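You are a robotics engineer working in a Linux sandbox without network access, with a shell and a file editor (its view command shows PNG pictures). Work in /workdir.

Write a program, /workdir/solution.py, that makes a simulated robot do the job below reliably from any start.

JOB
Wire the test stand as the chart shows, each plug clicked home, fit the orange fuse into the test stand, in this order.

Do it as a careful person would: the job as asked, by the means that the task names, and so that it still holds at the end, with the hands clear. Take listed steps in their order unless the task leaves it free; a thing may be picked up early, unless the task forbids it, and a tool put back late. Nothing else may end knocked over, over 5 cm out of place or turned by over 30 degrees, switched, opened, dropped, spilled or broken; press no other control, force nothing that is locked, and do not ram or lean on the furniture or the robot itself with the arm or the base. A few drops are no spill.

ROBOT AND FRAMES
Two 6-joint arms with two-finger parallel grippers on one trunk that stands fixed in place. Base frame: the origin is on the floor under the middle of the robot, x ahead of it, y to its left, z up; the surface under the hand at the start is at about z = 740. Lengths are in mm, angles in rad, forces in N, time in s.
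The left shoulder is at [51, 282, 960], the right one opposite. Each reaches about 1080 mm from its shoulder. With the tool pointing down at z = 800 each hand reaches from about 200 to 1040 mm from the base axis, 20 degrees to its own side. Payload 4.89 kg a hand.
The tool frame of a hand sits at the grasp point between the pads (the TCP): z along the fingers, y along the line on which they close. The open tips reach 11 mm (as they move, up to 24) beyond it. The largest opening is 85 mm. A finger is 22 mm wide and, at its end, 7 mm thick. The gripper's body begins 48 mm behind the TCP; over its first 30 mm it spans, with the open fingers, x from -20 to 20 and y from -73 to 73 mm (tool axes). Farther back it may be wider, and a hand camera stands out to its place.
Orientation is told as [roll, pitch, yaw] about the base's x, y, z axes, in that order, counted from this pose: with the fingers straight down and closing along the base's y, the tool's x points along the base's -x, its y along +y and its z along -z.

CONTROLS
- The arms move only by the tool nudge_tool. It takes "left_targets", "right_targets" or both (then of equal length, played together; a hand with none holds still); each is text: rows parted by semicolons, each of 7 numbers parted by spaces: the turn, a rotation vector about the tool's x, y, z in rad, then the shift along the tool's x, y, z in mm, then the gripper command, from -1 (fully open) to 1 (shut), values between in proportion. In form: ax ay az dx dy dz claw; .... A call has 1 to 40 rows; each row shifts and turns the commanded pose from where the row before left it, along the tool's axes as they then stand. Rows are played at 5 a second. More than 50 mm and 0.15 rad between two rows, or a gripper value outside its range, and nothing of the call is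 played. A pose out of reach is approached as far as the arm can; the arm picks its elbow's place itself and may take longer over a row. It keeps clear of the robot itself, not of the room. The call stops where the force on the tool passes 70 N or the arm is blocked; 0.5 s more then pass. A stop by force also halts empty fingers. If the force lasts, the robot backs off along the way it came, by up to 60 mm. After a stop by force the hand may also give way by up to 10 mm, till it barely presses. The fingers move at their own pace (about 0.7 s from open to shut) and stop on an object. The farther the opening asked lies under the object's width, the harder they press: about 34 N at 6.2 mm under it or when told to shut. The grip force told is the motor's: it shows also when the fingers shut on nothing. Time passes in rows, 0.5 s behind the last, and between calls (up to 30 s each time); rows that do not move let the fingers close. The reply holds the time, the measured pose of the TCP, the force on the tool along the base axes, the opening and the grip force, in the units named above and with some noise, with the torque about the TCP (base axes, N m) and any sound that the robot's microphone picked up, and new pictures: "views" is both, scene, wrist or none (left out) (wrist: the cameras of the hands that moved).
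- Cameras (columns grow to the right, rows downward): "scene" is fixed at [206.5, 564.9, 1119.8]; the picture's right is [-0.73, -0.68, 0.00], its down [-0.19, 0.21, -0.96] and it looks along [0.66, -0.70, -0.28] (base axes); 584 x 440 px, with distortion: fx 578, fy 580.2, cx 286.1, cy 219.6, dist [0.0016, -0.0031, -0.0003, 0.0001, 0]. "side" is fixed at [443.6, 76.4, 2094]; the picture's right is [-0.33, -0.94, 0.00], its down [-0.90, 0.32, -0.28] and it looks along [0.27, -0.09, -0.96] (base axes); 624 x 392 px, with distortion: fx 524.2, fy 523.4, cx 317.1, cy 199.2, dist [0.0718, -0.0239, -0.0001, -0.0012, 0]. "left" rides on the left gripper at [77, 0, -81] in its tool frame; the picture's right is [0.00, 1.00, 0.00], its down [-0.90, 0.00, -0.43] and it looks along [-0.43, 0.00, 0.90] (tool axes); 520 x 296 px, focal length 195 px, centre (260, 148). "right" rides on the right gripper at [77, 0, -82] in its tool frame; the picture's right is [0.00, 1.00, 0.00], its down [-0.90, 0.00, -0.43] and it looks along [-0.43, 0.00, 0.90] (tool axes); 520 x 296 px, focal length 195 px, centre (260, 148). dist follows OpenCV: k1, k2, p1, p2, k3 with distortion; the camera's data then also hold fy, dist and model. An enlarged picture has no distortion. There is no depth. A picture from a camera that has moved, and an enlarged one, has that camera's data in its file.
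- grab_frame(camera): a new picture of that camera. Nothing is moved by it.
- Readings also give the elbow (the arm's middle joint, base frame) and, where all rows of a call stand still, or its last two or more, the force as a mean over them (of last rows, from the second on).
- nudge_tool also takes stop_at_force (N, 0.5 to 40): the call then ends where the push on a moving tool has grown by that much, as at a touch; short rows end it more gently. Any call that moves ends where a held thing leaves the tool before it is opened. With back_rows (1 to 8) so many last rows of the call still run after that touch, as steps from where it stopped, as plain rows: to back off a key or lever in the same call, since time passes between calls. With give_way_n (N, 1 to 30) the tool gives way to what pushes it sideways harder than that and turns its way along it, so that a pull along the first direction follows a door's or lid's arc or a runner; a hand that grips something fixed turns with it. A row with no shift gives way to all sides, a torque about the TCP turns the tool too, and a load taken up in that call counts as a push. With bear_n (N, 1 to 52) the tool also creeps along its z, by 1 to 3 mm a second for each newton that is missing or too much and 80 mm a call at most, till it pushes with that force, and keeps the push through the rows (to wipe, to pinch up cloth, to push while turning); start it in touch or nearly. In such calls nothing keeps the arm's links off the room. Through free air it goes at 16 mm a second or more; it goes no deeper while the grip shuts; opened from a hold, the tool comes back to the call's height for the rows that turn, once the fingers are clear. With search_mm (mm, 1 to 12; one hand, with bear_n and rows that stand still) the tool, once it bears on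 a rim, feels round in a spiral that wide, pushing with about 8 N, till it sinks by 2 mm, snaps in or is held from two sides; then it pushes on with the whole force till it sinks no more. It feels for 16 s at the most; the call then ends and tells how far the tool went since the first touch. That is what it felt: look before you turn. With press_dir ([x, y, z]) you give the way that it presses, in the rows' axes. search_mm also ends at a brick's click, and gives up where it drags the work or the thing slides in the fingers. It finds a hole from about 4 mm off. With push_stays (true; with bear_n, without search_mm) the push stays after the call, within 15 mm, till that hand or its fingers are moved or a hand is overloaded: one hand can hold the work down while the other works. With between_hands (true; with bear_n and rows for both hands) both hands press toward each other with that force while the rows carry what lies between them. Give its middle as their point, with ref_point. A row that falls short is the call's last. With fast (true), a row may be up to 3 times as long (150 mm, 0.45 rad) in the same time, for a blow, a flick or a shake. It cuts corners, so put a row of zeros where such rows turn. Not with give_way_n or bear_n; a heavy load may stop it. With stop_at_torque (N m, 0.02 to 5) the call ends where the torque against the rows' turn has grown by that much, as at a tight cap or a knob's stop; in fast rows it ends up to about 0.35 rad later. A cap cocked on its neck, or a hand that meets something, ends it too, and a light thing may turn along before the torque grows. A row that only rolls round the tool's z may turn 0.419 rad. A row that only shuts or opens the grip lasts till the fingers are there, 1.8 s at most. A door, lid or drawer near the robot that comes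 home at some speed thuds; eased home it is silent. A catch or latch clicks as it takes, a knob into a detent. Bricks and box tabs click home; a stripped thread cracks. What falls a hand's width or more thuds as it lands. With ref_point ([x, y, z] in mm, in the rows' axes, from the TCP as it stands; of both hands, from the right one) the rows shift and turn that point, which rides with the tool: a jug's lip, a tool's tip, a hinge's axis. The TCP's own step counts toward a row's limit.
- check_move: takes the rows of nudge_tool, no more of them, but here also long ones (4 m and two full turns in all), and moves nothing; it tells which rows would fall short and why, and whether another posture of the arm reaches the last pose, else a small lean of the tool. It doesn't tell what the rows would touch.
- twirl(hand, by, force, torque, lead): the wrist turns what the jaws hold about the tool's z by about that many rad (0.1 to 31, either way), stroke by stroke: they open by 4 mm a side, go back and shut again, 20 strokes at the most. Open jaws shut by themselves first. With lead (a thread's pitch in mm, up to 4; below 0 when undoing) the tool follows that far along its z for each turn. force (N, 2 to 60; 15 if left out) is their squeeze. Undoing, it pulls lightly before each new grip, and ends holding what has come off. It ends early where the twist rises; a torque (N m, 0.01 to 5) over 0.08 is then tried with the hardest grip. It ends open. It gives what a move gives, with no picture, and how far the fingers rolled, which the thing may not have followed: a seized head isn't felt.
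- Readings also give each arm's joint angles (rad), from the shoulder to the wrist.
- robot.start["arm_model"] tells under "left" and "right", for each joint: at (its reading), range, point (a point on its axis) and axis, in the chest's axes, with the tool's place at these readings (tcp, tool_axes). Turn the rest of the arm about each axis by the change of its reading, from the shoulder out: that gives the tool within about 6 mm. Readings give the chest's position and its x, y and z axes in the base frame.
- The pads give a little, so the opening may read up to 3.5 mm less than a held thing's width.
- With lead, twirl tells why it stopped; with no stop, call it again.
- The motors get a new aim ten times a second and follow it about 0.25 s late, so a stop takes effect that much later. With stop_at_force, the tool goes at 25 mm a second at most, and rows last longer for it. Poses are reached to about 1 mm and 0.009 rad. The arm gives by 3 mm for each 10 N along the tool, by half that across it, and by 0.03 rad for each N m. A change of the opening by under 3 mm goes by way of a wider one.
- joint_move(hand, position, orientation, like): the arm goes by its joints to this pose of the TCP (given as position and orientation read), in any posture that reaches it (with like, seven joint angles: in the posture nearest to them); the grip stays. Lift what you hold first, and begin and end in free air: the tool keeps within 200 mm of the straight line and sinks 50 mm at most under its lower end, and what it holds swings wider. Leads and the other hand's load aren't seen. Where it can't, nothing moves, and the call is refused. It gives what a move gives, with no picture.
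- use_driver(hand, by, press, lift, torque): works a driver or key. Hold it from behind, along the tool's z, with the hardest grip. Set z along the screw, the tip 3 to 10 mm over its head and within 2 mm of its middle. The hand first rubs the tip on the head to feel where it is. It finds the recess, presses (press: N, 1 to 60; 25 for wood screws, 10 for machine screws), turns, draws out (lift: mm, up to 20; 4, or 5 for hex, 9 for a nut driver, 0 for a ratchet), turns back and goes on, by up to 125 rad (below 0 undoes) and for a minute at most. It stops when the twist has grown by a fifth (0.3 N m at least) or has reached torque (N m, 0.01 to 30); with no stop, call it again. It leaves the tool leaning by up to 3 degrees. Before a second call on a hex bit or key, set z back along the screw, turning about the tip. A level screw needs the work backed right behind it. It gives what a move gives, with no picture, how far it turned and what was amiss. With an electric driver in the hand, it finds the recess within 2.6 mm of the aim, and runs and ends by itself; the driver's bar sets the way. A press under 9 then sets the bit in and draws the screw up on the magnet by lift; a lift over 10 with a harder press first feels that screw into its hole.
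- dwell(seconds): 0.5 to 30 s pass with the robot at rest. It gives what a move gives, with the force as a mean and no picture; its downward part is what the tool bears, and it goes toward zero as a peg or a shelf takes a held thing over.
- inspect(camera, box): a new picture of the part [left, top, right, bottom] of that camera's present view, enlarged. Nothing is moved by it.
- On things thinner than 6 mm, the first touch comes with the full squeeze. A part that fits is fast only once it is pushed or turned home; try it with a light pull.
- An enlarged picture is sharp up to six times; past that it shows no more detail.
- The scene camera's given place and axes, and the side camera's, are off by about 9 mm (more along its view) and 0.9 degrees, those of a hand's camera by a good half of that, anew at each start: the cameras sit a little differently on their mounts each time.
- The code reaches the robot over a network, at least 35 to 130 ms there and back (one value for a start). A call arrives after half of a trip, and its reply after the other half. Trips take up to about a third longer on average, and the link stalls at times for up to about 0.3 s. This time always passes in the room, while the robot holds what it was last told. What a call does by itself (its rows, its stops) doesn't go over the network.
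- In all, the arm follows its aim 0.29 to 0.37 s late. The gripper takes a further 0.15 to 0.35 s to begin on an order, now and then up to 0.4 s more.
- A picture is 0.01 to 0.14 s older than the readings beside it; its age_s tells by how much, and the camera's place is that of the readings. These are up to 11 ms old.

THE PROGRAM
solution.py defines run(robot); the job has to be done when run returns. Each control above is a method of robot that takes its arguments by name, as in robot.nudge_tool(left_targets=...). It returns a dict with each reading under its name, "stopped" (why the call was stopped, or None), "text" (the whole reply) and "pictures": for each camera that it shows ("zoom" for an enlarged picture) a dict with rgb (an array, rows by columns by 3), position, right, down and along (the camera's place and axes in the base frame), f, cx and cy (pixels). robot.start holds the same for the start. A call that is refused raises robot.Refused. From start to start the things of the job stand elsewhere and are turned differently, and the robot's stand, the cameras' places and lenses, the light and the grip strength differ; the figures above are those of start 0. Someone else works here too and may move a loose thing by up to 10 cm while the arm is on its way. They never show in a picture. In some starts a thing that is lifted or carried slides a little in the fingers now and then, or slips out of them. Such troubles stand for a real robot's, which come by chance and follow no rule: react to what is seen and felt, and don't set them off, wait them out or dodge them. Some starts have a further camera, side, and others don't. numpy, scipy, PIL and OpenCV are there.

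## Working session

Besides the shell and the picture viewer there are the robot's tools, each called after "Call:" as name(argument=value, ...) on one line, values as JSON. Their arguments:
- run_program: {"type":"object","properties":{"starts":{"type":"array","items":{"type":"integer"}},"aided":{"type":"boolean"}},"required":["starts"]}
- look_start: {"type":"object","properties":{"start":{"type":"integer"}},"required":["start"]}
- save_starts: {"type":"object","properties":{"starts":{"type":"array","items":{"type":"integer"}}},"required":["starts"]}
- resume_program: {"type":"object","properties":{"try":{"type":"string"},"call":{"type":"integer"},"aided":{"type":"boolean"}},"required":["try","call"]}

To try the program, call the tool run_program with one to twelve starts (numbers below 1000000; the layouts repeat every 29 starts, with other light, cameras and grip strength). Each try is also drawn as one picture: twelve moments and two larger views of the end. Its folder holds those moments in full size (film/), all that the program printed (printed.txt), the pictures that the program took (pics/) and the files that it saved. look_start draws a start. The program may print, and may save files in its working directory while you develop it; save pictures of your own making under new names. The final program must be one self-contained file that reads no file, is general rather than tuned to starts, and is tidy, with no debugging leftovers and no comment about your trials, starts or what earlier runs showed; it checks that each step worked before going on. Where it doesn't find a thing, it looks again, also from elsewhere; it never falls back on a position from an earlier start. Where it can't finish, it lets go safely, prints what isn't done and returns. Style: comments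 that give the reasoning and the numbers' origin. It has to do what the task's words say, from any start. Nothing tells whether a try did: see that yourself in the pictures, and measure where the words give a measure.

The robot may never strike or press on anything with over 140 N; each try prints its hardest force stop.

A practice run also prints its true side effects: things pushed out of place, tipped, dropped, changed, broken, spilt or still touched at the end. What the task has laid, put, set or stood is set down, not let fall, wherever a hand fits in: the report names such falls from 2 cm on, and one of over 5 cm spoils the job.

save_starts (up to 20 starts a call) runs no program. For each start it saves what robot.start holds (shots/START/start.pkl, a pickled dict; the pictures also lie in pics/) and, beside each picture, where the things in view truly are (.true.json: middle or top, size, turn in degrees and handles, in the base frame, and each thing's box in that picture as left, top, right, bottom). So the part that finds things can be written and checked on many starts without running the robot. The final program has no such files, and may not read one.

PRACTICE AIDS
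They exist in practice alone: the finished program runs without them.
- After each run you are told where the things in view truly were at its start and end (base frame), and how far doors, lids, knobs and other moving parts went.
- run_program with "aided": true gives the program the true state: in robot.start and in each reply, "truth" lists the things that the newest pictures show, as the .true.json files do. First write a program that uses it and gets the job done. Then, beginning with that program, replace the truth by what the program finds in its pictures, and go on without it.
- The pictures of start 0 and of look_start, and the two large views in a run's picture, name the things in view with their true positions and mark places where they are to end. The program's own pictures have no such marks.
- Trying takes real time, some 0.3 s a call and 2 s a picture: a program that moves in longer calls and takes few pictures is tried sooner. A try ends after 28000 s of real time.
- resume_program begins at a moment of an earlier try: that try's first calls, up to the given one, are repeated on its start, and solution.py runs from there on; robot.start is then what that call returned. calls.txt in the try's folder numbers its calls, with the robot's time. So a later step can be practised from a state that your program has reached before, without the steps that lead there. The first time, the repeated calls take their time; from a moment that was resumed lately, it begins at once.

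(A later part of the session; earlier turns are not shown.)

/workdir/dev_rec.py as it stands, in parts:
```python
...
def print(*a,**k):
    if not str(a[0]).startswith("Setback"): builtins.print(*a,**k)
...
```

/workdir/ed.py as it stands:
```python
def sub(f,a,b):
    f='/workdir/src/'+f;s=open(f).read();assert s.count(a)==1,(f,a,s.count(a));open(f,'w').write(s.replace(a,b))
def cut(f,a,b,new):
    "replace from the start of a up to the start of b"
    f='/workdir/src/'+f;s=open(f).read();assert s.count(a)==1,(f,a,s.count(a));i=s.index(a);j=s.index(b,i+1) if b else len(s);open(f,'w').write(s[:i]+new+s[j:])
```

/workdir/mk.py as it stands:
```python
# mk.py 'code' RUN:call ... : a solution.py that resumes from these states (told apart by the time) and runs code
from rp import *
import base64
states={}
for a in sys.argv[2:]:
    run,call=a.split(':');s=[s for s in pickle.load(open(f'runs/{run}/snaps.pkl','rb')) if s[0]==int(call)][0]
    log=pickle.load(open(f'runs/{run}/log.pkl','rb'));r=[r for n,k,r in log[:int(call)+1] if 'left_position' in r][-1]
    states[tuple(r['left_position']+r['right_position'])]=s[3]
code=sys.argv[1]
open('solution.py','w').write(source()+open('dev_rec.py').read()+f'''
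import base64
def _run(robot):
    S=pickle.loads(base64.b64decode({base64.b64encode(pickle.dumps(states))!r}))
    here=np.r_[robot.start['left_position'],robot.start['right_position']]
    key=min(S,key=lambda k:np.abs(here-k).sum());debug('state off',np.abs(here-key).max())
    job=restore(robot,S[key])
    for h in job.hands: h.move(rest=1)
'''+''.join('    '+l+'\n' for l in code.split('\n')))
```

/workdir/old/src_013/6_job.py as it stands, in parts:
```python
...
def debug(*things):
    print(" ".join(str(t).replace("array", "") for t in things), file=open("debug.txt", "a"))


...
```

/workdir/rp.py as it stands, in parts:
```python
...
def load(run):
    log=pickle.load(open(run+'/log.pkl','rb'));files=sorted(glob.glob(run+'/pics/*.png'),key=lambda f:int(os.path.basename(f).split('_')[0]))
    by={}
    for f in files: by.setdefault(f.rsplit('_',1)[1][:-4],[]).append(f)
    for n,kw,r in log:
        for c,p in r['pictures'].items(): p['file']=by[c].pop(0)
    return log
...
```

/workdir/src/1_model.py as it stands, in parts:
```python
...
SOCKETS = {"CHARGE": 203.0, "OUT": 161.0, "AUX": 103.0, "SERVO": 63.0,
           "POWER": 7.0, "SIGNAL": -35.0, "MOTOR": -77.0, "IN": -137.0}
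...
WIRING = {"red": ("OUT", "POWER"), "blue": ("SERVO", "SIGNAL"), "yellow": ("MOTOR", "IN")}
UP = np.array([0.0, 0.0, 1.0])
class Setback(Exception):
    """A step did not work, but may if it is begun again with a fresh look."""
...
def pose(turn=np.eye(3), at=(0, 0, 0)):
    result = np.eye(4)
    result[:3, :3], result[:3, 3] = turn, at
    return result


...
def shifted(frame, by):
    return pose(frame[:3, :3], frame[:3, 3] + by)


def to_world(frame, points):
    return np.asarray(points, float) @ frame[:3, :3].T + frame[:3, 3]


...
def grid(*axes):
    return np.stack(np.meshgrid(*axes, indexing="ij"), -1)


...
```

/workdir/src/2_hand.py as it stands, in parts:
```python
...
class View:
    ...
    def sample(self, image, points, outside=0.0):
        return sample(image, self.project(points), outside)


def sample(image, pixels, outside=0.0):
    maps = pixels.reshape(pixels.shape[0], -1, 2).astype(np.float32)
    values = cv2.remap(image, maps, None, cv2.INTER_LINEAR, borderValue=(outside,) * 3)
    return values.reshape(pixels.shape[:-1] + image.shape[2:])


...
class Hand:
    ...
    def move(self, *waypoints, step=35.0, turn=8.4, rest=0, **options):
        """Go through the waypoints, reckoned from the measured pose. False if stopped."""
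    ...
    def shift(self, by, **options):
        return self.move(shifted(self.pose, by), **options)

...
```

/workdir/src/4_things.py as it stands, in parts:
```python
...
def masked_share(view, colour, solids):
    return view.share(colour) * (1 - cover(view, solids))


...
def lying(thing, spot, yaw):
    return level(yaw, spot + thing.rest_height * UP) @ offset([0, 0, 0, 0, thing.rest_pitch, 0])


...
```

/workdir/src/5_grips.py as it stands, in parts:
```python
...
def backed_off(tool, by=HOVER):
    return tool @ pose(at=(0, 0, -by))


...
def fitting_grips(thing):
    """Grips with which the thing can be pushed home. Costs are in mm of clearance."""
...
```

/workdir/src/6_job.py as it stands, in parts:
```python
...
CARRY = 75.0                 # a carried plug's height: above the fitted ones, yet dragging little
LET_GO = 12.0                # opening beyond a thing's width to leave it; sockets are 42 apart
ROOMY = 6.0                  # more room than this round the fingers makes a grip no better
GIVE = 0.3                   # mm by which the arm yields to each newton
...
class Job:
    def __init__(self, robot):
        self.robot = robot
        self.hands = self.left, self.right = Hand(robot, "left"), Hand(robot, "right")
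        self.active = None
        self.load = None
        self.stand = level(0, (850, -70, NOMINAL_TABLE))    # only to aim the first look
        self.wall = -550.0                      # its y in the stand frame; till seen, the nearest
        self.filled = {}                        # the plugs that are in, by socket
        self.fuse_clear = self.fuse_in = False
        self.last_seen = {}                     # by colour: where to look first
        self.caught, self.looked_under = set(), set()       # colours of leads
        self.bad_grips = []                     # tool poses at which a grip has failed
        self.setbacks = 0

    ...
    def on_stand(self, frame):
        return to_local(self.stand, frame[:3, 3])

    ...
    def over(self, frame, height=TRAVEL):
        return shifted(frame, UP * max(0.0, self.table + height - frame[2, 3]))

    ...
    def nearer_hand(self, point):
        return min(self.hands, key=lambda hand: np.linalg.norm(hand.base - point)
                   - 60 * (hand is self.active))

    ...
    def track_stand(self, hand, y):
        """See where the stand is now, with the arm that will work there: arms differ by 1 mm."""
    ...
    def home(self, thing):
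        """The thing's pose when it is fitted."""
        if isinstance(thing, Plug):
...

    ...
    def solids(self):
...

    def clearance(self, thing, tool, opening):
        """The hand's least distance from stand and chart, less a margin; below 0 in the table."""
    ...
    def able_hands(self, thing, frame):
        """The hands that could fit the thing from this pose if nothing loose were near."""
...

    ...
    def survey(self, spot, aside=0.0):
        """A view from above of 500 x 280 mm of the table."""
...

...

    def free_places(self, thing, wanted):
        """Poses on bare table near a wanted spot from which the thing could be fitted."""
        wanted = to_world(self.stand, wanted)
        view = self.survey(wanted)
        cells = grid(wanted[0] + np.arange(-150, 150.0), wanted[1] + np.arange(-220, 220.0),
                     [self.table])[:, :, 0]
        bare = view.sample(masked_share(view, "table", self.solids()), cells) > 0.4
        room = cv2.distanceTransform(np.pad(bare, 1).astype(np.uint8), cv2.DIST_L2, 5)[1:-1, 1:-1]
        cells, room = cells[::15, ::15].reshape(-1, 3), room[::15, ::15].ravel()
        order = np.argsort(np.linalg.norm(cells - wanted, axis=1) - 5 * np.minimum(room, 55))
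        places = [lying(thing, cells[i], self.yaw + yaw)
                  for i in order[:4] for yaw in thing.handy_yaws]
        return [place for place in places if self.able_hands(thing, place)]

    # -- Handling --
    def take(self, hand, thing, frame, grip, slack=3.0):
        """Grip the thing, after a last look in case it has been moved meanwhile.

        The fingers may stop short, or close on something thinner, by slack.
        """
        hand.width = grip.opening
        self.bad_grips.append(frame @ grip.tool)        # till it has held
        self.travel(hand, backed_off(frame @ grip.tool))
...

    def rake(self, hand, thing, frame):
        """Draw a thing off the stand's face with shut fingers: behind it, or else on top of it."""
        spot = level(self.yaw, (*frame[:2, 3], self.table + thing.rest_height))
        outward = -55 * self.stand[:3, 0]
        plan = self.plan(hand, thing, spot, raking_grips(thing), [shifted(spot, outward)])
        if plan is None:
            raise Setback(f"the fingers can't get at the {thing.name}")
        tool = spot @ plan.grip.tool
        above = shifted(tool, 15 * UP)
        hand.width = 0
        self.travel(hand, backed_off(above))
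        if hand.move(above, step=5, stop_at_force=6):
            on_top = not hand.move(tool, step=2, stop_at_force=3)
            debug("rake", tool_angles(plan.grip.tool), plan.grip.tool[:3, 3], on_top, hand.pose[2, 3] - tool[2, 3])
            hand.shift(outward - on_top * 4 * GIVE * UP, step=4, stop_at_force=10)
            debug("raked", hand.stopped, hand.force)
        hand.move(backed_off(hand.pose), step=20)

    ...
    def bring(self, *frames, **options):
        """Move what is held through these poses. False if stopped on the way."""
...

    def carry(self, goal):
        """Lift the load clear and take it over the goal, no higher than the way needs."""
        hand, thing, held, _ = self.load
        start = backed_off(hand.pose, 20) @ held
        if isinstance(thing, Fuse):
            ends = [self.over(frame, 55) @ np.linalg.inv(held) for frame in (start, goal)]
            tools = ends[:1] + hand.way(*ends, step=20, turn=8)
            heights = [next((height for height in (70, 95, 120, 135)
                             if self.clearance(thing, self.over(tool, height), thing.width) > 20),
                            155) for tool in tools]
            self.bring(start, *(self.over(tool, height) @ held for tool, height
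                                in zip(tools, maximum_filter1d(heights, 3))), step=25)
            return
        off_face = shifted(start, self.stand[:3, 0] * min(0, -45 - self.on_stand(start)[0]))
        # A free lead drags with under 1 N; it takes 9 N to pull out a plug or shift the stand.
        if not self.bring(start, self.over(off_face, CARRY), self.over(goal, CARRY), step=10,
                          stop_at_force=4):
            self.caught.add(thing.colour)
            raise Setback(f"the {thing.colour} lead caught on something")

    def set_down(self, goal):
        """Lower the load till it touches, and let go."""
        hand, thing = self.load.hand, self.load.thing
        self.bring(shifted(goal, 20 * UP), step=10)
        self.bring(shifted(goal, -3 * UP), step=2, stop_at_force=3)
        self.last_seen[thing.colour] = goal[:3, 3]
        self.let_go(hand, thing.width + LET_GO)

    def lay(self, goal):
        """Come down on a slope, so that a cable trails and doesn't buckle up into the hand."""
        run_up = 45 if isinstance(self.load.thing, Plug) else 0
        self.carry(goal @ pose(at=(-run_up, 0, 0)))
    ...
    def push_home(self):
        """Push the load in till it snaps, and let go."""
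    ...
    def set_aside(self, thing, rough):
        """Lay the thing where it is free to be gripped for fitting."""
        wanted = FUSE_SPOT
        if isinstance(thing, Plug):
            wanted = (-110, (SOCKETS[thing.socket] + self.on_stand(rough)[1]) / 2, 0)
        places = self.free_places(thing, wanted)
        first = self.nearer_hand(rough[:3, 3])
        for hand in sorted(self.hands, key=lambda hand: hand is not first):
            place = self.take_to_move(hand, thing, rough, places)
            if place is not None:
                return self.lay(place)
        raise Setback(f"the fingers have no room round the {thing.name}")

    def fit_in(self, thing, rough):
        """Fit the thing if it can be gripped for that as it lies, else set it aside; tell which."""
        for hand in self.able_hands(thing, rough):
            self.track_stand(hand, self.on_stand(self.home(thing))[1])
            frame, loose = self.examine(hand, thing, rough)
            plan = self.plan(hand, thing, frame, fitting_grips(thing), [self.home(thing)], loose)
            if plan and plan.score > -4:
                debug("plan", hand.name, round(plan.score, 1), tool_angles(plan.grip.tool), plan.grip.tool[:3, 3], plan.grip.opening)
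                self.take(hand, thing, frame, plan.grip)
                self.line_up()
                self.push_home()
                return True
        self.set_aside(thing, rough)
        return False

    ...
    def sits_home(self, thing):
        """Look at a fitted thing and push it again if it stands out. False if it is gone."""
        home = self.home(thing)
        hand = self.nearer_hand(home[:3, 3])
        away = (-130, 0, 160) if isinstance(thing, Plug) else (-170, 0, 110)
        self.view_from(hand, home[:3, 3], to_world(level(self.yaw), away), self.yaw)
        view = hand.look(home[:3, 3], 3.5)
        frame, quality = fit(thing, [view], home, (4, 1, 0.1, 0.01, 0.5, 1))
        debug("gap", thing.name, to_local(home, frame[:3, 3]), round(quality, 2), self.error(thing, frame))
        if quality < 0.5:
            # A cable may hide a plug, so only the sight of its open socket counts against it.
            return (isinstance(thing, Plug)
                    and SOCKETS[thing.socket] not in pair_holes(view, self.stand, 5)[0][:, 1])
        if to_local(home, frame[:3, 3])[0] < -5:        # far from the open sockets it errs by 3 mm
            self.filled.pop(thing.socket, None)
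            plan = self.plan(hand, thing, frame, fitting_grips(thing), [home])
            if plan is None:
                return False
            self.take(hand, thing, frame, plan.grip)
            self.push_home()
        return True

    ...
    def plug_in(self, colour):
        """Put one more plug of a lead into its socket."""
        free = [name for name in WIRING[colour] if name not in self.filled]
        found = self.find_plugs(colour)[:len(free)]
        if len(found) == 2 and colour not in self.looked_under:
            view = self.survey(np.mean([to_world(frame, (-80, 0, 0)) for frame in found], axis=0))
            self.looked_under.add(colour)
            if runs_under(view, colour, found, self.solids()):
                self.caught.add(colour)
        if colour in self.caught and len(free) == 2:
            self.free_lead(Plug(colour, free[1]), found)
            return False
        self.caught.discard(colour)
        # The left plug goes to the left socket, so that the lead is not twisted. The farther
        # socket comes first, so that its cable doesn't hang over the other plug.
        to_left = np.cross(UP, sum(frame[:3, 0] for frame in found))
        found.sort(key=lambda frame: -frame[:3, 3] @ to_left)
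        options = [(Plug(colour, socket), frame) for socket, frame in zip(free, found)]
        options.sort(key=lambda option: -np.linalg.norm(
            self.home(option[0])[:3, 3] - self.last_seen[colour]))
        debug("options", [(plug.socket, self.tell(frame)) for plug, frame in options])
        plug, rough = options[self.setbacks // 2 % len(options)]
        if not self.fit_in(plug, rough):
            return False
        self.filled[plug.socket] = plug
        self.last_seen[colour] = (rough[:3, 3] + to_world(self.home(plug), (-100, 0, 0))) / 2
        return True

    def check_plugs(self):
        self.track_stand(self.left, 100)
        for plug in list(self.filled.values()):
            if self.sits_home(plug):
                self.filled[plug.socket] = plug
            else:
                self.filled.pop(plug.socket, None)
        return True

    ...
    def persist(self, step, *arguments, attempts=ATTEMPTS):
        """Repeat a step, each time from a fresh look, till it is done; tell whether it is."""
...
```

```bash
cd /workdir; python3 - <<'E'
from ed import *
sub('6_job.py','''LET_GO = 12.0 ''','''HOIST = 380.0                # a lead is 450 long: held this high, it hangs free but for its end
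LET_GO = 12.0 ''')
cut('6_job.py','''    def carry(self, goal):''','''    def set_down(''','''    def carry(self, goal):
        """Lift the load clear and take it over the goal."""
        if isinstance(self.load.thing, Fuse):
            return self.carry_fuse(goal)
        hand, plug, held, origin = self.load
        start = backed_off(hand.pose, 20) @ held
        off_face = shifted(start, self.stand[:3, 0] * min(0, -45 - self.on_stand(start)[0]))
        way = [start, self.over(off_face, CARRY), self.over(goal, CARRY)]
        if plug.colour in self.hoist_over:
            # Hanging, a lead comes out from under the others and untwists. It is then laid in
            # a line from that spot, where its other plug stays.
            spot = self.hoist_over.pop(plug.colour)
            way.insert(2, pose(goal[:3, :3], (*spot[:2], self.table + HOIST)))
        # A free lead drags with under 1 N; it takes 9 N to pull out a plug or shift the stand.
        if not self.bring(*way, step=10, stop_at_force=4):
            self.caught.add(plug.colour)
            raise Setback(f"the {plug.colour} lead caught on something")

    def carry_fuse(self, goal):
        """Go no higher than the way needs, so that the fuse would not fall far."""
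        hand, fuse, held, _ = self.load
        start = backed_off(hand.pose, 20) @ held
        ends = [self.over(frame, 55) @ np.linalg.inv(held) for frame in (start, goal)]
        tools = ends[:1] + hand.way(*ends, step=20, turn=8)
        heights = [next((height for height in (70, 95, 120, 135)
                         if self.clearance(fuse, self.over(tool, height), fuse.width) > 20), 155)
                   for tool in tools]
        self.bring(start, *(self.over(tool, height) @ held for tool, height
                            in zip(tools, maximum_filter1d(heights, 3))), step=25)

''')
sub('6_job.py','''        self.bad_grips = [] ''','''        self.hoist_over = {}                    # by colour: where a lead is to be hoisted next
        self.bad_grips = [] ''')
sub('6_job.py','''            wanted = (-110, (SOCKETS[thing.socket] + self.on_stand(rough)[1]) / 2, 0)''','''            wanted = (-110, SOCKETS[thing.socket], 0)''')
sub('6_job.py','''            on_top = not hand.move(tool, step=2, stop_at_force=3)
''','''            on_top = not hand.move(tool, step=2, stop_at_force=3)
            press = dict(bear_n=5, press_dir=list(-UP @ hand.pose[:3, :3])) if on_top else {}
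''')
sub('6_job.py','''hand.shift(outward - on_top * 4 * GIVE * UP, step=4, stop_at_force=10)''','''hand.shift(outward, step=3, **press or dict(stop_at_force=10))''')
sub('6_job.py','''                self.caught.add(colour)
        if colour in self.caught and''','''                self.caught.add(colour)
            # The lead's bend lies 200 mm behind its plugs, perhaps under the arch of another.
            bend = np.mean([self.on_stand(frame @ pose(at=(-200, 0, 0)))[1] for frame in found])
            arches = [SOCKETS[name] for name in self.filled]
            if arches and min(arches) - 30 < bend < max(arches) + 30:
                self.hoist_over[colour] = self.last_seen[colour]
            debug("bend", bend, colour in self.hoist_over)
        if colour in self.caught and''')
sub('6_job.py','''    def check_plugs(self):''','''    def unplug(self, plug):
        """Take a plug out again and lay its lead out straight, toward the lead's other socket."""
        y = SOCKETS[plug.socket]
        other = sum(SOCKETS[name] for name in WIRING[plug.colour]) - y
        spot = self.free_spots((-130, max(y + np.copysign(280, other - y), -300), 0))[0]
        places = self.free_places(plug, (-110, y, 0))
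        hand = self.nearer_hand(self.home(plug)[:3, 3])
        self.track_stand(hand, y)
        self.grip_fitted(hand, plug, self.home(plug))
        self.bring(self.home(plug) @ pose(at=(-plug.pin - 15, 0, 0)), step=2)
        self.hoist_over[plug.colour] = spot
        self.lay(places[0])
        return True

    def check_plugs(self):''')
cut('6_job.py','''    def free_places(''','''    # -- Handling --''','''    def free_spots(self, wanted):
        """The four best spots of bare table near one that is given in the stand frame."""
        wanted = to_world(self.stand, wanted)
        view = self.survey(wanted)
        cells = grid(wanted[0] + np.arange(-150, 150.0), wanted[1] + np.arange(-220, 220.0),
                     [self.table])[:, :, 0]
        bare = view.sample(masked_share(view, "table", self.solids()), cells) > 0.4
        room = cv2.distanceTransform(np.pad(bare, 1).astype(np.uint8), cv2.DIST_L2, 5)[1:-1, 1:-1]
        cells, room = cells[::15, ::15].reshape(-1, 3), room[::15, ::15].ravel()
        cost = np.linalg.norm(cells - wanted, axis=1) - 5 * np.minimum(room, 55)
        return cells[np.argsort(cost)[:4]]

    def free_places(self, thing, wanted):
        """Poses on such spots from which the thing could be fitted."""
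        places = [lying(thing, spot, self.yaw + yaw)
                  for spot in self.free_spots(wanted) for yaw in thing.handy_yaws]
        places = [place for place in places if self.able_hands(thing, place)]
        if not places:
            raise Setback(f"there is no room to lay down the {thing.name}")
        return places

''')
sub('6_job.py','''    def rake(self''','''    def grip_fitted(self, hand, thing, frame):
        """Grip a thing that is in its socket or holder."""
        plug = self.filled.pop(thing.socket, None)      # it is not in its own way
        try:
            plan = self.plan(hand, thing, frame, fitting_grips(thing), [frame])
            if plan is None:
                raise Setback(f"the fingers have no room round the {thing.name}")
            self.take(hand, thing, frame, plan.grip)
        finally:
            if plug and not self.load:
                self.filled[plug.socket] = plug

    def rake(self''')
cut('6_job.py','''            self.filled.pop(thing.socket, None)
            plan = self.plan(hand, thing, frame, fitting_grips(thing), [home])''','''            self.push_home()
        return True

    # -- The steps''','''            self.grip_fitted(hand, thing, frame)
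''')
E
cat > ex1.txt <<'E'
def shot():
    v=job.survey(to_world(job.stand,(-110,130,0)))
job.hoist_over={}
job.persist(job.plug_in,'blue',attempts=3);shot()
job.persist(job.plug_in,'blue',attempts=2);shot()
print(list(job.filled))
E
python3 mk.py "$(cat ex1.txt)" 021_start12:141 021_start18:149; python3 -c "import solution"
```

```text
(no output)
```

Call:
resume_program(try="021_start18", call=149, aided=true)

```text
start 18: the program ran to its end; ended at 536 s after 92 calls; force stops 0; side effects: none; picture: runs/022_start18/film.png
truly, at the start (base frame, mm): red patch lead middle [723.0, -132.0, 743.0]; red patch plug middle [755.0, -27.0, 746.0], turned -25.0 degrees; red patch plug middle [770.0, -41.0, 746.0], turned 165.0 degrees; blue patch lead middle [803.0, 28.0, 745.0]; blue patch plug middle [753.0, 128.0, 746.0], turned -164.0 degrees; blue patch plug middle [791.0, 138.0, 746.0], turned -164.0 degrees; yellow patch lead middle [711.0, -421.0, 743.0]; yellow patch plug middle [741.0, -316.0, 746.0], turned 131.0 degrees; yellow patch plug middle [777.0, -334.0, 746.0], turned 146.0 degrees; test stand middle [910.0, -173.0, 790.0], turned -91.0 degrees; orange fuse middle [702.0, 144.0, 745.0], turned -153.0 degrees
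truly, at the end (base frame, mm): red patch lead middle [690.0, -147.0, 753.0]; red patch plug middle [828.0, -163.0, 782.0], turned -94.0 degrees; red patch plug middle [666.0, -5.0, 747.0], turned -165.0 degrees; blue patch lead middle [731.0, -148.0, 767.0]; blue patch plug middle [835.0, -205.0, 782.0], turned -90.0 degrees; blue patch plug middle [837.0, -107.0, 782.0], turned -104.0 degrees; yellow patch lead middle [711.0, -421.0, 743.0]; yellow patch plug middle [741.0, -316.0, 746.0], turned 131.0 degrees; yellow patch plug middle [777.0, -334.0, 746.0], turned 146.0 degrees; test stand middle [908.0, -170.0, 790.0], turned -91.0 degrees; fuse board middle [928.0, 170.0, 748.0], turned -91.0 degrees; orange fuse middle [729.0, 326.0, 745.0], turned -90.0 degrees; wiring chart middle [1117.0, -98.0, 873.0], turned -95.0 degrees
['POWER', 'OUT', 'SIGNAL', 'SERVO']
real 415 cpu 14
```

```bash
cd /workdir && wc -l src/*.py && cat src/6_job.py
```

```text
  111 src/1_model.py
  185 src/2_hand.py
   81 src/3_stand.py
  279 src/4_things.py
  115 src/5_grips.py
  728 src/6_job.py
 1499 total
# ---- The job -----------------------------------------------------------------------------------
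CARRY = 75.0                 # a carried plug's height: above the fitted ones, yet dragging little
HOIST = 380.0                # a lead is 450 long: held this high, it hangs free but for its end
LET_GO = 12.0                # opening beyond a thing's width to leave it; sockets are 42 apart
ROOMY = 6.0                  # more room than this round the fingers makes a grip no better
GIVE = 0.3                   # mm by which the arm yields to each newton
ATTEMPTS = 7
BATTERY = (36, 182, 72)      # where the stand is gripped: the battery is 72 mm deep
FUSE_SPOT = (-130, 490, 0)   # left of where the leads are dragged
# These views cover the table from its front edge, up to 275 mm before the stand, to the chart.
SURVEY_SPOTS = [(-145, 300), (-145, -30), (-145, -310), (50, 400), (-145, 520), (50, 80),
                (50, -310)]
# held: the thing's pose in the tool frame; origin: its pose on the table when it was taken
Load = namedtuple("Load", "hand thing held origin")


class Job:
    def __init__(self, robot):
        self.robot = robot
        self.hands = self.left, self.right = Hand(robot, "left"), Hand(robot, "right")
        self.active = None
        self.load = None
        self.stand = level(0, (850, -70, NOMINAL_TABLE))    # only to aim the first look
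        self.wall = -550.0                      # its y in the stand frame; till seen, the nearest
        self.filled = {}                        # the plugs that are in, by socket
        self.fuse_clear = self.fuse_in = False
        self.last_seen = {}                     # by colour: where to look first
        self.caught, self.looked_under = set(), set()       # colours of leads
        self.hoist_over = {}                    # by colour: where a lead is to be hoisted next
        self.bad_grips = []                     # tool poses at which a grip has failed
        self.setbacks = 0

    @property
    def table(self):
        return self.stand[2, 3]

    @property
    def yaw(self):
        return heading(self.stand[:3, 0])

    def on_stand(self, frame):
        return to_local(self.stand, frame[:3, 3])

    # -- Getting about --
    def off_wall(self, hand, frame):
        """Room between wall and wrist joint, less the joint's housing and the door frame."""
        return to_local(self.stand, hand.posture(frame)[2])[1] - self.wall - 95

    def spare_reach(self, hand, frame):
        """mm of reach to spare at a tool pose; below 0 also at the joint's stop or the wall."""
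        spare, spin, _ = hand.posture(frame)
        downward = frame[2, 2] < -0.5
        if abs(spin) < hand.spin_limit - 8 and self.off_wall(hand, frame) > 0 and downward:
            return spare
        return -1.0

    def over(self, frame, height=TRAVEL):
        return shifted(frame, UP * max(0.0, self.table + height - frame[2, 3]))

    def travel(self, hand, goal):
        """Take the empty hand to a pose, by a way that is above everything on the table."""
        if self.active is not hand:
            self.park()
            self.active = hand
        if not hand.move(self.over(hand.pose), self.over(goal), goal, rest=SETTLE):
            raise Setback(f"the {hand.name} arm was stopped: {hand.stopped}")

    def park(self):
        """Draw back the arm that was at work (at first, both), so that the other has room."""
        for hand in self.hands if self.active is None else [self.active]:
            hand.move(self.over(hand.pose), tool_pose((450, 300 * hand.side, self.table + 280)))

    def view_from(self, hand, target, camera_offset, yaw=0.0, roll=0.0):
        """Bring the camera to an offset from the target, or as near to that as the arm reaches."""
        hand.width = WIDEST
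        camera_at = target + camera_offset
        room = self.off_wall(hand, hand.aim(camera_at, target, yaw, roll))
        camera_at = camera_at + self.stand[:3, 1] * max(0.0, 20 - room)
        back = unit((hand.base - camera_at) * [1, 1, 0])
        for retreat in range(0, 500, 10):
            frame = self.over(hand.aim(camera_at + retreat * back, target, yaw, roll))
            if self.spare_reach(hand, frame) > 15:
                return self.travel(hand, frame)
        raise Setback("no view in reach")

    def nearer_hand(self, point):
        return min(self.hands, key=lambda hand: np.linalg.norm(hand.base - point)
                   - 60 * (hand is self.active))

    # -- The stand --
    def find_stand(self):
        """Look for the row of sockets, be they open or filled."""
        for hand, aside in ((self.left, 0), (self.right, -150), (self.left, 150)):
            guess = level(0, self.stand[:3, 3] + (0, aside, 0))
            middle = to_world(guess, (0, 70, SOCKET_Z))
            self.view_from(hand, middle, (-260, 0, 190))
            points = []
            for along in (-180, 0, 180):
                view = hand.look(middle + (0, along, 0), 2.5)
                points += list(view.onto_level(find_holes(view, guess, 45), middle[2]))
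                for plug in {plug.colour: plug for plug in self.filled.values()}.values():
                    points += [to_world(frame, (plug.half_length, 0, 0)) for frame
                               in detect(plug, [view], [], middle, (150, 400), [middle[2]])]
            found = match_row(np.reshape(points, (-1, 3)), self.table)
            if found is not None:
                self.stand = found
                return
        raise Setback("the test stand was not found")

    def calibrate(self, hand):
        """Fix stand and camera mount together. Only turns between views tell them apart."""
        views = []
        for bearing, rise, roll, along in ((0, 100, 0, 30), (-40, 135, -15, 0), (-10, 175, 20, -30),
                                           (35, 125, -10, 0), (15, 170, -20, 0)):
            yaw = self.yaw + bearing * hand.side
            target = to_world(self.stand, (0, 30 + (70 + along) * hand.side, SOCKET_Z))
            away = to_world(level(yaw), (-np.sqrt(215 ** 2 - rise ** 2), 0, rise))
            self.view_from(hand, target, away, yaw, roll * hand.side)
            views.append(hand.look(target, 2.2))
        for slack in (32, 14, 6):       # two uncalibrated cameras may differ by 25 mm
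            sightings = [(view, *pair_holes(view, self.stand, slack)) for view in views]
            if sum(len(points) for _, points, _ in sightings) < 12:
                raise Setback("too few sockets were seen to calibrate the camera")
            self.stand, hand.fix, miss = adjust(self.stand, sightings)
            for view in views:
                view.frame = view.told @ hand.fix
        if miss > 1:
            raise Setback("the views of the sockets don't agree")

    def find_wall(self):
        """The table ends at a wall on the right, which the right hand's first picture shows."""
        view = View(self.robot.start["pictures"]["right"], self.right.fix, self.right.gains)
        ys = np.arange(self.wall - 90, self.wall + 1, 2)
        strip = to_world(self.stand, grid(np.arange(-210, -130, 5), ys, [0])[:, :, 0])
        green = np.median(view.sample(view.share("table"), strip), axis=0) > 0.5
        if green.any():
            self.wall = ys[green.argmax()]

    def track_stand(self, hand, y):
        """See where the stand is now, with the arm that will work there: arms differ by 1 mm."""
        target = to_world(self.stand, (0, y, SOCKET_Z))
        near = [name for name, at in SOCKETS.items() if name not in self.filled and abs(at - y) < 130]
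        for aside in (0, 70, -70):
            self.view_from(hand, target, to_world(level(self.yaw), (-190, aside, 150)), self.yaw)
            view = hand.look(target, 1.8)
            points, pixels = pair_holes(view, self.stand, 12)
            if len(points) > len(near) / 2:
                break
        else:
            self.find_stand()
            raise Setback("the stand was not where it had been")

        def moved(x):
            return self.stand @ level(x[2], (*x[:2], 0))

        # The weak pull toward the last pose only decides what one or two holes leave open.
        x = least_squares(lambda x: np.r_[(view.project(to_world(moved(x), points)) - pixels).ravel(),
                                          x * (0.05, 0.05, 0.3)],
                          np.zeros(3), loss="soft_l1", f_scale=0.5).x
        debug("track", hand.name, len(points), x)
        self.stand = moved(x)

    def home(self, thing):
        """The thing's pose when it is fitted."""
        if isinstance(thing, Plug):
            return self.stand @ pose(at=(-thing.half_length, SOCKETS[thing.socket], SOCKET_Z))
        return self.stand @ offset([*(HOLDER + thing.half_length * UP), 0, -90, 0]) @ level(180)

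    # -- Planning --
    def boxes(self):
        """Stand and fitted plugs, in the stand frame."""
        return STAND_BOXES + [((-40, SOCKETS[name] - 8, SOCKET_Z - 8),
                               (0, SOCKETS[name] + 8, SOCKET_Z + 8)) for name in self.filled]

    def solids(self):
        return [to_world(self.stand, corners(*box)) for box in self.boxes()]

    def clearance(self, thing, tool, opening):
        """The hand's least distance from stand and chart, less a margin; below 0 in the table."""
        points = to_local(self.stand, to_world(tool, hand_edges(opening, tip_length(thing.width))))
        if points[:, 2].min() < 0.4:
            return -np.inf
        fixed = self.boxes() + CHART_BOXES
        tips = to_world(self.stand, np.vstack([corners(*box) for box in fixed]))
        return min(min(box_distance(points, *box).min() for box in fixed),
                   hand_distance(thing, tool, opening, tips).min()) - 1.5

    def room(self, thing, tool, opening, loose):
        """The hand's distance from loose points; below 0, the more so the more are in its way."""
        distance = hand_distance(thing, tool, opening, loose)
        if distance.min(initial=ROOMY) > 0:
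            return distance.min(initial=ROOMY)
        # What lies on the table stops a finger; a cable in the air just swings aside.
        weights = np.where(loose[distance <= 0, 2] < self.table + 18, 1.0, 0.05)
        return -1 - 0.8 * np.sqrt(weights.sum())

    def plan(self, hand, thing, frame, grips, goals, loose=np.zeros((0, 3)), least_room=0.0):
        """The best grip and goal that are in reach and clear at both ends, or None."""
        best = None
        fingertips = corners((-11, -20, 20), (11, 20, 20))
        for grip in sorted(grips, key=lambda grip: grip.cost):
            if best is not None and best.score >= ROOMY - grip.cost:
                break
            tool = frame @ grip.tool
            reach = min(self.spare_reach(hand, tool), self.spare_reach(hand, backed_off(tool)))
            clearance = self.clearance(thing, tool, grip.opening) if reach >= 8 else 0
            room = self.room(thing, tool, grip.opening, loose) if clearance > 0 else -np.inf
            if room <= least_room:
                continue
            merit = min(room, clearance) - grip.cost
            for bad in self.bad_grips:
                apart = np.linalg.norm(to_world(tool, fingertips) - to_world(bad, fingertips), axis=1)
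                merit -= max(0.0, 8 - apart.max())
            for rank, goal in enumerate(goals):
                if best is not None and best.score >= merit - 0.1 * rank:
                    break
                end = goal @ grip.tool
                spare = min(reach, self.spare_reach(hand, end), 30)
                score = merit - 0.1 * (30 - spare) - 0.1 * rank
                if (spare >= 8 and (best is None or score > best.score)
                        and self.clearance(thing, end, grip.span and grip.span + LET_GO) > 0):
                    best = Plan(score, grip, goal)
        return best

    def able_hands(self, thing, frame):
        """The hands that could fit the thing from this pose if nothing loose were near."""
        plans = {hand: self.plan(hand, thing, frame, fitting_grips(thing), [self.home(thing)])
                 for hand in self.hands}
        return sorted((hand for hand in self.hands if plans[hand]),
                      key=lambda hand: -plans[hand].score - 0.5 * (hand is self.active))

    # -- Looking for things --
    def survey(self, spot, aside=0.0):
        """A view from above of 500 x 280 mm of the table."""
        hand = self.nearer_hand(spot)
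        self.view_from(hand, spot, (-80, aside, 320))
        return hand.look(spot, 1.7)

    def spots(self, colour):
        """Where to look for a thing: where it was last, then all over."""
        spots = [to_world(self.stand, (x, y, 0)) for x, y in SURVEY_SPOTS]
        if colour in self.last_seen:
            spots.insert(0, np.array([*self.last_seen[colour][:2], self.table]))
        return spots

    def find_plugs(self, colour):
        """Rough poses of the loose plugs of a lead."""
        for aside, spot in product((0, 130, -130), self.spots(colour)):
            found = detect(Plug(colour), [self.survey(spot, aside)], self.solids(), spot,
                           (170, 280), [self.table + Plug.rest_height])
            if found:
                self.last_seen[colour] = np.mean([frame[:3, 3] for frame in found], axis=0)
                return found
        raise Setback(f"no loose {colour} plug was found")

    def find_fuse(self):
        """The fuse's pose. It takes two views to find: after a fall it may be at any height."""
        for sides, spot in product(((-50, 60), (70, 170), (-170, -70)), self.spots(Fuse.colour)):
            middle = locate_fuse([self.survey(spot, aside) for aside in sides], self.stand, spot,
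                                 (170, 280))
            if middle is not None:
                self.last_seen[Fuse.colour] = middle
                return self.examine(self.nearer_hand(middle), Fuse(), pose(at=middle))[0]
        raise Setback("the orange fuse was not found")

    def examine(self, hand, thing, rough):
        """The thing's exact pose and the loose points round it, from three close views."""
        middle = rough[:3, 3]
        x, y, _ = self.on_stand(rough)
        aside = 60 * np.sign(y) * (x > -10)         # beside the stand, look past it
        aside += (0, 35, -35)[self.setbacks % 3]    # after a setback, from elsewhere
        views = []
        for back, side in ((50, 75), (150, 0), (50, -75)):
            self.view_from(hand, middle, (-back, side + aside, 210))
            views.append(hand.look(middle, 2.4))
        if isinstance(thing, Plug):
            heights = self.table + thing.rest_height + np.array([0, 5, 10, 16, 24, 33])
            guesses = sorted(detect(thing, views, self.solids(), middle, (55, 55), heights),
                             key=lambda frame: np.linalg.norm(frame[:2, 3] - middle[:2]))[:1]
< truncated lines 288-434 >
...r.pop(plug.colour)
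            way.insert(2, pose(goal[:3, :3], (*spot[:2], self.table + HOIST)))
        # A free lead drags with under 1 N; it takes 9 N to pull out a plug or shift the stand.
        if not self.bring(*way, step=10, stop_at_force=4):
            self.caught.add(plug.colour)
            raise Setback(f"the {plug.colour} lead caught on something")

    def carry_fuse(self, goal):
        """Go no higher than the way needs, so that the fuse would not fall far."""
        hand, fuse, held, _ = self.load
        start = backed_off(hand.pose, 20) @ held
        ends = [self.over(frame, 55) @ np.linalg.inv(held) for frame in (start, goal)]
        tools = ends[:1] + hand.way(*ends, step=20, turn=8)
        heights = [next((height for height in (70, 95, 120, 135)
                         if self.clearance(fuse, self.over(tool, height), fuse.width) > 20), 155)
                   for tool in tools]
        self.bring(start, *(self.over(tool, height) @ held for tool, height
                            in zip(tools, maximum_filter1d(heights, 3))), step=25)

    def set_down(self, goal):
        """Lower the load till it touches, and let go."""
        hand, thing = self.load.hand, self.load.thing
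        self.bring(shifted(goal, 20 * UP), step=10)
        self.bring(shifted(goal, -3 * UP), step=2, stop_at_force=3)
        self.last_seen[thing.colour] = goal[:3, 3]
        self.let_go(hand, thing.width + LET_GO)

    def lay(self, goal):
        """Come down on a slope, so that a cable trails and doesn't buckle up into the hand."""
        run_up = 45 if isinstance(self.load.thing, Plug) else 0
        self.carry(goal @ pose(at=(-run_up, 0, 0)))
        self.set_down(goal)

    def line_up(self):
        """Bring the load to just short of its hole, and true to it."""
        home, pin = self.home(self.load.thing), self.load.thing.pin
        far, near = (home @ pose(at=(-pin - gap, 0, 0)) for gap in (14, 4))
        self.carry(far)
        self.bring(far, step=15)
        debug("far", self.robot.inspect(camera=self.load.hand.name, box=[208, 130, 312, 190]) and self.error(self.load.thing, self.load_pose()))
        # A move ends up to 1 mm off, which is all the play there is; the readings are better.
        for _ in range(4):
            arrived = self.bring(near, step=4, stop_at_force=6, rest=2)
            debug("ready", to_local(home, self.load_pose()[:3, 3]))
            if not arrived or np.linalg.norm(to_local(near, self.load_pose()[:3, 3])[1:]) < 0.35:
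                break

    def push_home(self):
        """Push the load in till it snaps, and let go."""
        hand, thing = self.load.hand, self.load.thing
        home = self.home(thing)
        inward = home[:3, 0]

        def short():
            return -to_local(home, self.load_pose()[:3, 3])[0]

        def on_rim():
            return not hand.snapped and short() > max(5, thing.pin - 4)

        hand.snapped = False
        # A plug snaps in at about 12 N and the fuse at 17; much more slides the stand.
        for force in (14, 20, 26):
            self.bring(shifted(self.load_pose(), inward * (short() + GIVE * force)), step=1.5,
                       stop_at_force=force)
            debug("pushed", to_local(home, self.load_pose()[:3, 3]), hand.force @ home[:3, :3], hand.snapped)
            if on_rim():
                self.bring(rest=1, bear_n=13, search_mm=5,
                           press_dir=list(inward @ hand.pose[:3, :3]))
                debug("searched", to_local(home, self.load_pose()[:3, 3]), hand.force @ home[:3, :3], hand.snapped, hand.stopped)
            if hand.snapped or on_rim():
                break
        if not hand.snapped:
            self.bring(shifted(self.load_pose(), -inward * (thing.pin + 14 - short())), step=5)
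            raise Setback(f"the {thing.name} did not snap home")
        hand.shift(inward * GIVE * min(0, hand.force @ inward))
        self.let_go(hand, thing.width + LET_GO)

    def set_aside(self, thing, rough):
        """Lay the thing where it is free to be gripped for fitting."""
        wanted = FUSE_SPOT
        if isinstance(thing, Plug):
            wanted = (-110, SOCKETS[thing.socket], 0)
        places = self.free_places(thing, wanted)
        first = self.nearer_hand(rough[:3, 3])
        for hand in sorted(self.hands, key=lambda hand: hand is not first):
            place = self.take_to_move(hand, thing, rough, places)
            if place is not None:
                return self.lay(place)
        raise Setback(f"the fingers have no room round the {thing.name}")

    def fit_in(self, thing, rough):
        """Fit the thing if it can be gripped for that as it lies, else set it aside; tell which."""
        for hand in self.able_hands(thing, rough):
            self.track_stand(hand, self.on_stand(self.home(thing))[1])
            frame, loose = self.examine(hand, thing, rough)
            plan = self.plan(hand, thing, frame, fitting_grips(thing), [self.home(thing)], loose)
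            if plan and plan.score > -4:
                debug("plan", hand.name, round(plan.score, 1), tool_angles(plan.grip.tool), plan.grip.tool[:3, 3], plan.grip.opening)
                self.take(hand, thing, frame, plan.grip)
                self.line_up()
                self.push_home()
                return True
        self.set_aside(thing, rough)
        return False

    def free_lead(self, plug, found):
        """Draw a lead out from under the stand, while the other hand raises that a little."""
        y = np.mean([self.on_stand(frame)[1] for frame in found])
        hand, helper = self.hands if y > BATTERY[1] + 20 else self.hands[::-1]
        # The helper leans to its own side, as far as it must to reach.
        holds = [tool_pose(to_world(self.stand, BATTERY), self.yaw + 90 * helper.side, -tilt)
                 @ pose(at=(0, 0, -tip_length(72))) for tilt in (20, 28, 36, 44)]
        hold = next((hold for hold in holds if self.spare_reach(helper, hold) > 6), None)
        if hold is None:
            self.caught.discard(plug.colour)
            raise Setback("the battery is out of reach")
        # The plug is laid down well aside of where it is raised, for the cable to trail.
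        places = self.free_places(plug, (-100, y - 150, 0))
        place = self.take_to_move(hand, plug, min(found, key=lambda f: self.on_stand(f)[0]), places)
        if place is None:
            raise Setback(f"the fingers have no room round the {plug.name}")
        self.bring(shifted(self.load_pose(), 30 * UP),
                   level(self.yaw, to_world(self.stand, (-150, y, 45))), step=10, stop_at_force=3)
        self.active, helper.width = helper, WIDEST      # so that the loaded hand is not parked
        try:
            self.travel(helper, shifted(hold, 55 * UP))
            if not helper.move(hold, step=5, stop_at_force=6):
                raise Setback("the fingers met something beside the battery")
            helper.grip(0)
            helper.shift(14 * UP, step=3, rest=2)       # the arm yields: the board rises by 3 mm
            debug("lifted", self.on_stand(helper.pose) - self.on_stand(hold), helper.force, helper.opening)
            freed = self.bring(level(self.yaw, to_world(self.stand, (-190, y, 200))), step=10,
                               stop_at_force=9)
            debug("drawn", self.tell(hand.pose), hand.force, hand.stopped)
        finally:
            if helper.width < WIDEST:
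                helper.move(hold, step=2)
                helper.grip(WIDEST)
            helper.shift(55 * UP)
            self.park()
            self.active = hand
        if not freed:
            raise Setback(f"the {plug.colour} lead is still caught")
        self.caught.discard(plug.colour)
        self.set_down(place)

    def put_load_down(self):
        """After a setback, lay what is still held on the table."""
        _, thing, _, origin = self.load
        if isinstance(thing, Fuse):
            return self.lay(origin)
        goal = origin
        if thing.colour not in self.caught:
            spot = to_world(self.stand, (-100, self.on_stand(self.load_pose())[1], 0))
            goal = lying(thing, spot, self.yaw)
        self.bring(self.over(self.load_pose(), CARRY), self.over(goal, CARRY), step=10,
                   stop_at_force=7)
        self.set_down(goal)

    def sits_home(self, thing):
        """Look at a fitted thing and push it again if it stands out. False if it is gone."""
        home = self.home(thing)
        hand = self.nearer_hand(home[:3, 3])
        away = (-130, 0, 160) if isinstance(thing, Plug) else (-170, 0, 110)
        self.view_from(hand, home[:3, 3], to_world(level(self.yaw), away), self.yaw)
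        view = hand.look(home[:3, 3], 3.5)
        frame, quality = fit(thing, [view], home, (4, 1, 0.1, 0.01, 0.5, 1))
        debug("gap", thing.name, to_local(home, frame[:3, 3]), round(quality, 2), self.error(thing, frame))
        if quality < 0.5:
            # A cable may hide a plug, so only the sight of its open socket counts against it.
            return (isinstance(thing, Plug)
                    and SOCKETS[thing.socket] not in pair_holes(view, self.stand, 5)[0][:, 1])
        if to_local(home, frame[:3, 3])[0] < -5:        # far from the open sockets it errs by 3 mm
            self.grip_fitted(hand, thing, frame)
            self.push_home()
        return True

    # -- The steps; each tells whether it is done --
    def get_bearings(self):
        self.find_stand()
        for hand in self.right, self.left:
            self.calibrate(hand)
        self.find_wall()
        debug("wall", self.wall)
        return True

    def clear_fuse(self):
        """Have the fuse lie out of the leads' way, so that none drags it off or buries it."""
        rough = self.find_fuse()
        x, y, _ = self.on_stand(rough)
        if x < 20 and y < 440:
            self.set_aside(Fuse(), rough)
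        return True

    def plug_in(self, colour):
        """Put one more plug of a lead into its socket."""
        free = [name for name in WIRING[colour] if name not in self.filled]
        found = self.find_plugs(colour)[:len(free)]
        if len(found) == 2 and colour not in self.looked_under:
            view = self.survey(np.mean([to_world(frame, (-80, 0, 0)) for frame in found], axis=0))
            self.looked_under.add(colour)
            if runs_under(view, colour, found, self.solids()):
                self.caught.add(colour)
            # The lead's bend lies 200 mm behind its plugs, perhaps under the arch of another.
            bend = np.mean([self.on_stand(frame @ pose(at=(-200, 0, 0)))[1] for frame in found])
            arches = [SOCKETS[name] for name in self.filled]
            if arches and min(arches) - 30 < bend < max(arches) + 30:
                self.hoist_over[colour] = self.last_seen[colour]
            debug("bend", bend, colour in self.hoist_over)
        if colour in self.caught and len(free) == 2:
            self.free_lead(Plug(colour, free[1]), found)
            return False
        self.caught.discard(colour)
        # The left plug goes to the left socket, so that the lead is not twisted. The farther
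        # socket comes first, so that its cable doesn't hang over the other plug.
        to_left = np.cross(UP, sum(frame[:3, 0] for frame in found))
        found.sort(key=lambda frame: -frame[:3, 3] @ to_left)
        options = [(Plug(colour, socket), frame) for socket, frame in zip(free, found)]
        options.sort(key=lambda option: -np.linalg.norm(
            self.home(option[0])[:3, 3] - self.last_seen[colour]))
        debug("options", [(plug.socket, self.tell(frame)) for plug, frame in options])
        plug, rough = options[self.setbacks // 2 % len(options)]
        if not self.fit_in(plug, rough):
            return False
        self.filled[plug.socket] = plug
        self.last_seen[colour] = (rough[:3, 3] + to_world(self.home(plug), (-100, 0, 0))) / 2
        return True

    def unplug(self, plug):
        """Take a plug out again and lay its lead out straight, toward the lead's other socket."""
        y = SOCKETS[plug.socket]
        other = sum(SOCKETS[name] for name in WIRING[plug.colour]) - y
        spot = self.free_spots((-130, max(y + np.copysign(280, other - y), -300), 0))[0]
        places = self.free_places(plug, (-110, y, 0))
        hand = self.nearer_hand(self.home(plug)[:3, 3])
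        self.track_stand(hand, y)
        self.grip_fitted(hand, plug, self.home(plug))
        self.bring(self.home(plug) @ pose(at=(-plug.pin - 15, 0, 0)), step=2)
        self.hoist_over[plug.colour] = spot
        self.lay(places[0])
        return True

    def check_plugs(self):
        self.track_stand(self.left, 100)
        for plug in list(self.filled.values()):
            if self.sits_home(plug):
                self.filled[plug.socket] = plug
            else:
                self.filled.pop(plug.socket, None)
        return True

    def fit_fuse(self):
        fuse = Fuse()
        self.fuse_in = self.fuse_in or self.fit_in(fuse, self.find_fuse())
        self.fuse_in = self.fuse_in and self.sits_home(fuse)
        return self.fuse_in

    def persist(self, step, *arguments, attempts=ATTEMPTS):
        """Repeat a step, each time from a fresh look, till it is done; tell whether it is."""
        self.setbacks = 0
        for _ in range(attempts):
            try:
                if self.load:
                    self.put_load_down()
                if step(*arguments):
                    return True
            except (Setback, self.robot.Refused) as setback:
                self.setbacks += 1
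                print(f"Setback: {setback}.")
                debug("SETBACK", setback)
        return False

    def open_sockets(self):
        return [name for names in WIRING.values() for name in names if name not in self.filled]

    def do(self):
        if not self.persist(self.get_bearings, attempts=4):
            return
        # A lead that gives trouble is left till the others are out of its way.
        for _ in range(3):
            for colour, sockets in WIRING.items():
                self.fuse_clear = self.fuse_clear or self.persist(self.clear_fuse, attempts=5)
                while set(sockets) - set(self.filled) and self.persist(self.plug_in, colour):
                    pass
            self.persist(self.check_plugs, attempts=3)
            if not self.open_sockets():
                self.persist(self.fit_fuse, attempts=2 * ATTEMPTS)
                return

    def leave(self):
        """Lay down what may still be held, clear the hands away and tell what is not done."""
        self.persist(lambda: True, attempts=2)
        self.park()
        for name in self.open_sockets():
            print(f"Not done: no plug is in the socket {name}.")
        if not self.fuse_in:
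            print("Not done: the orange fuse is not fitted.")


def run(robot):
    job = Job(robot)
    job.do()
    job.leave()
```

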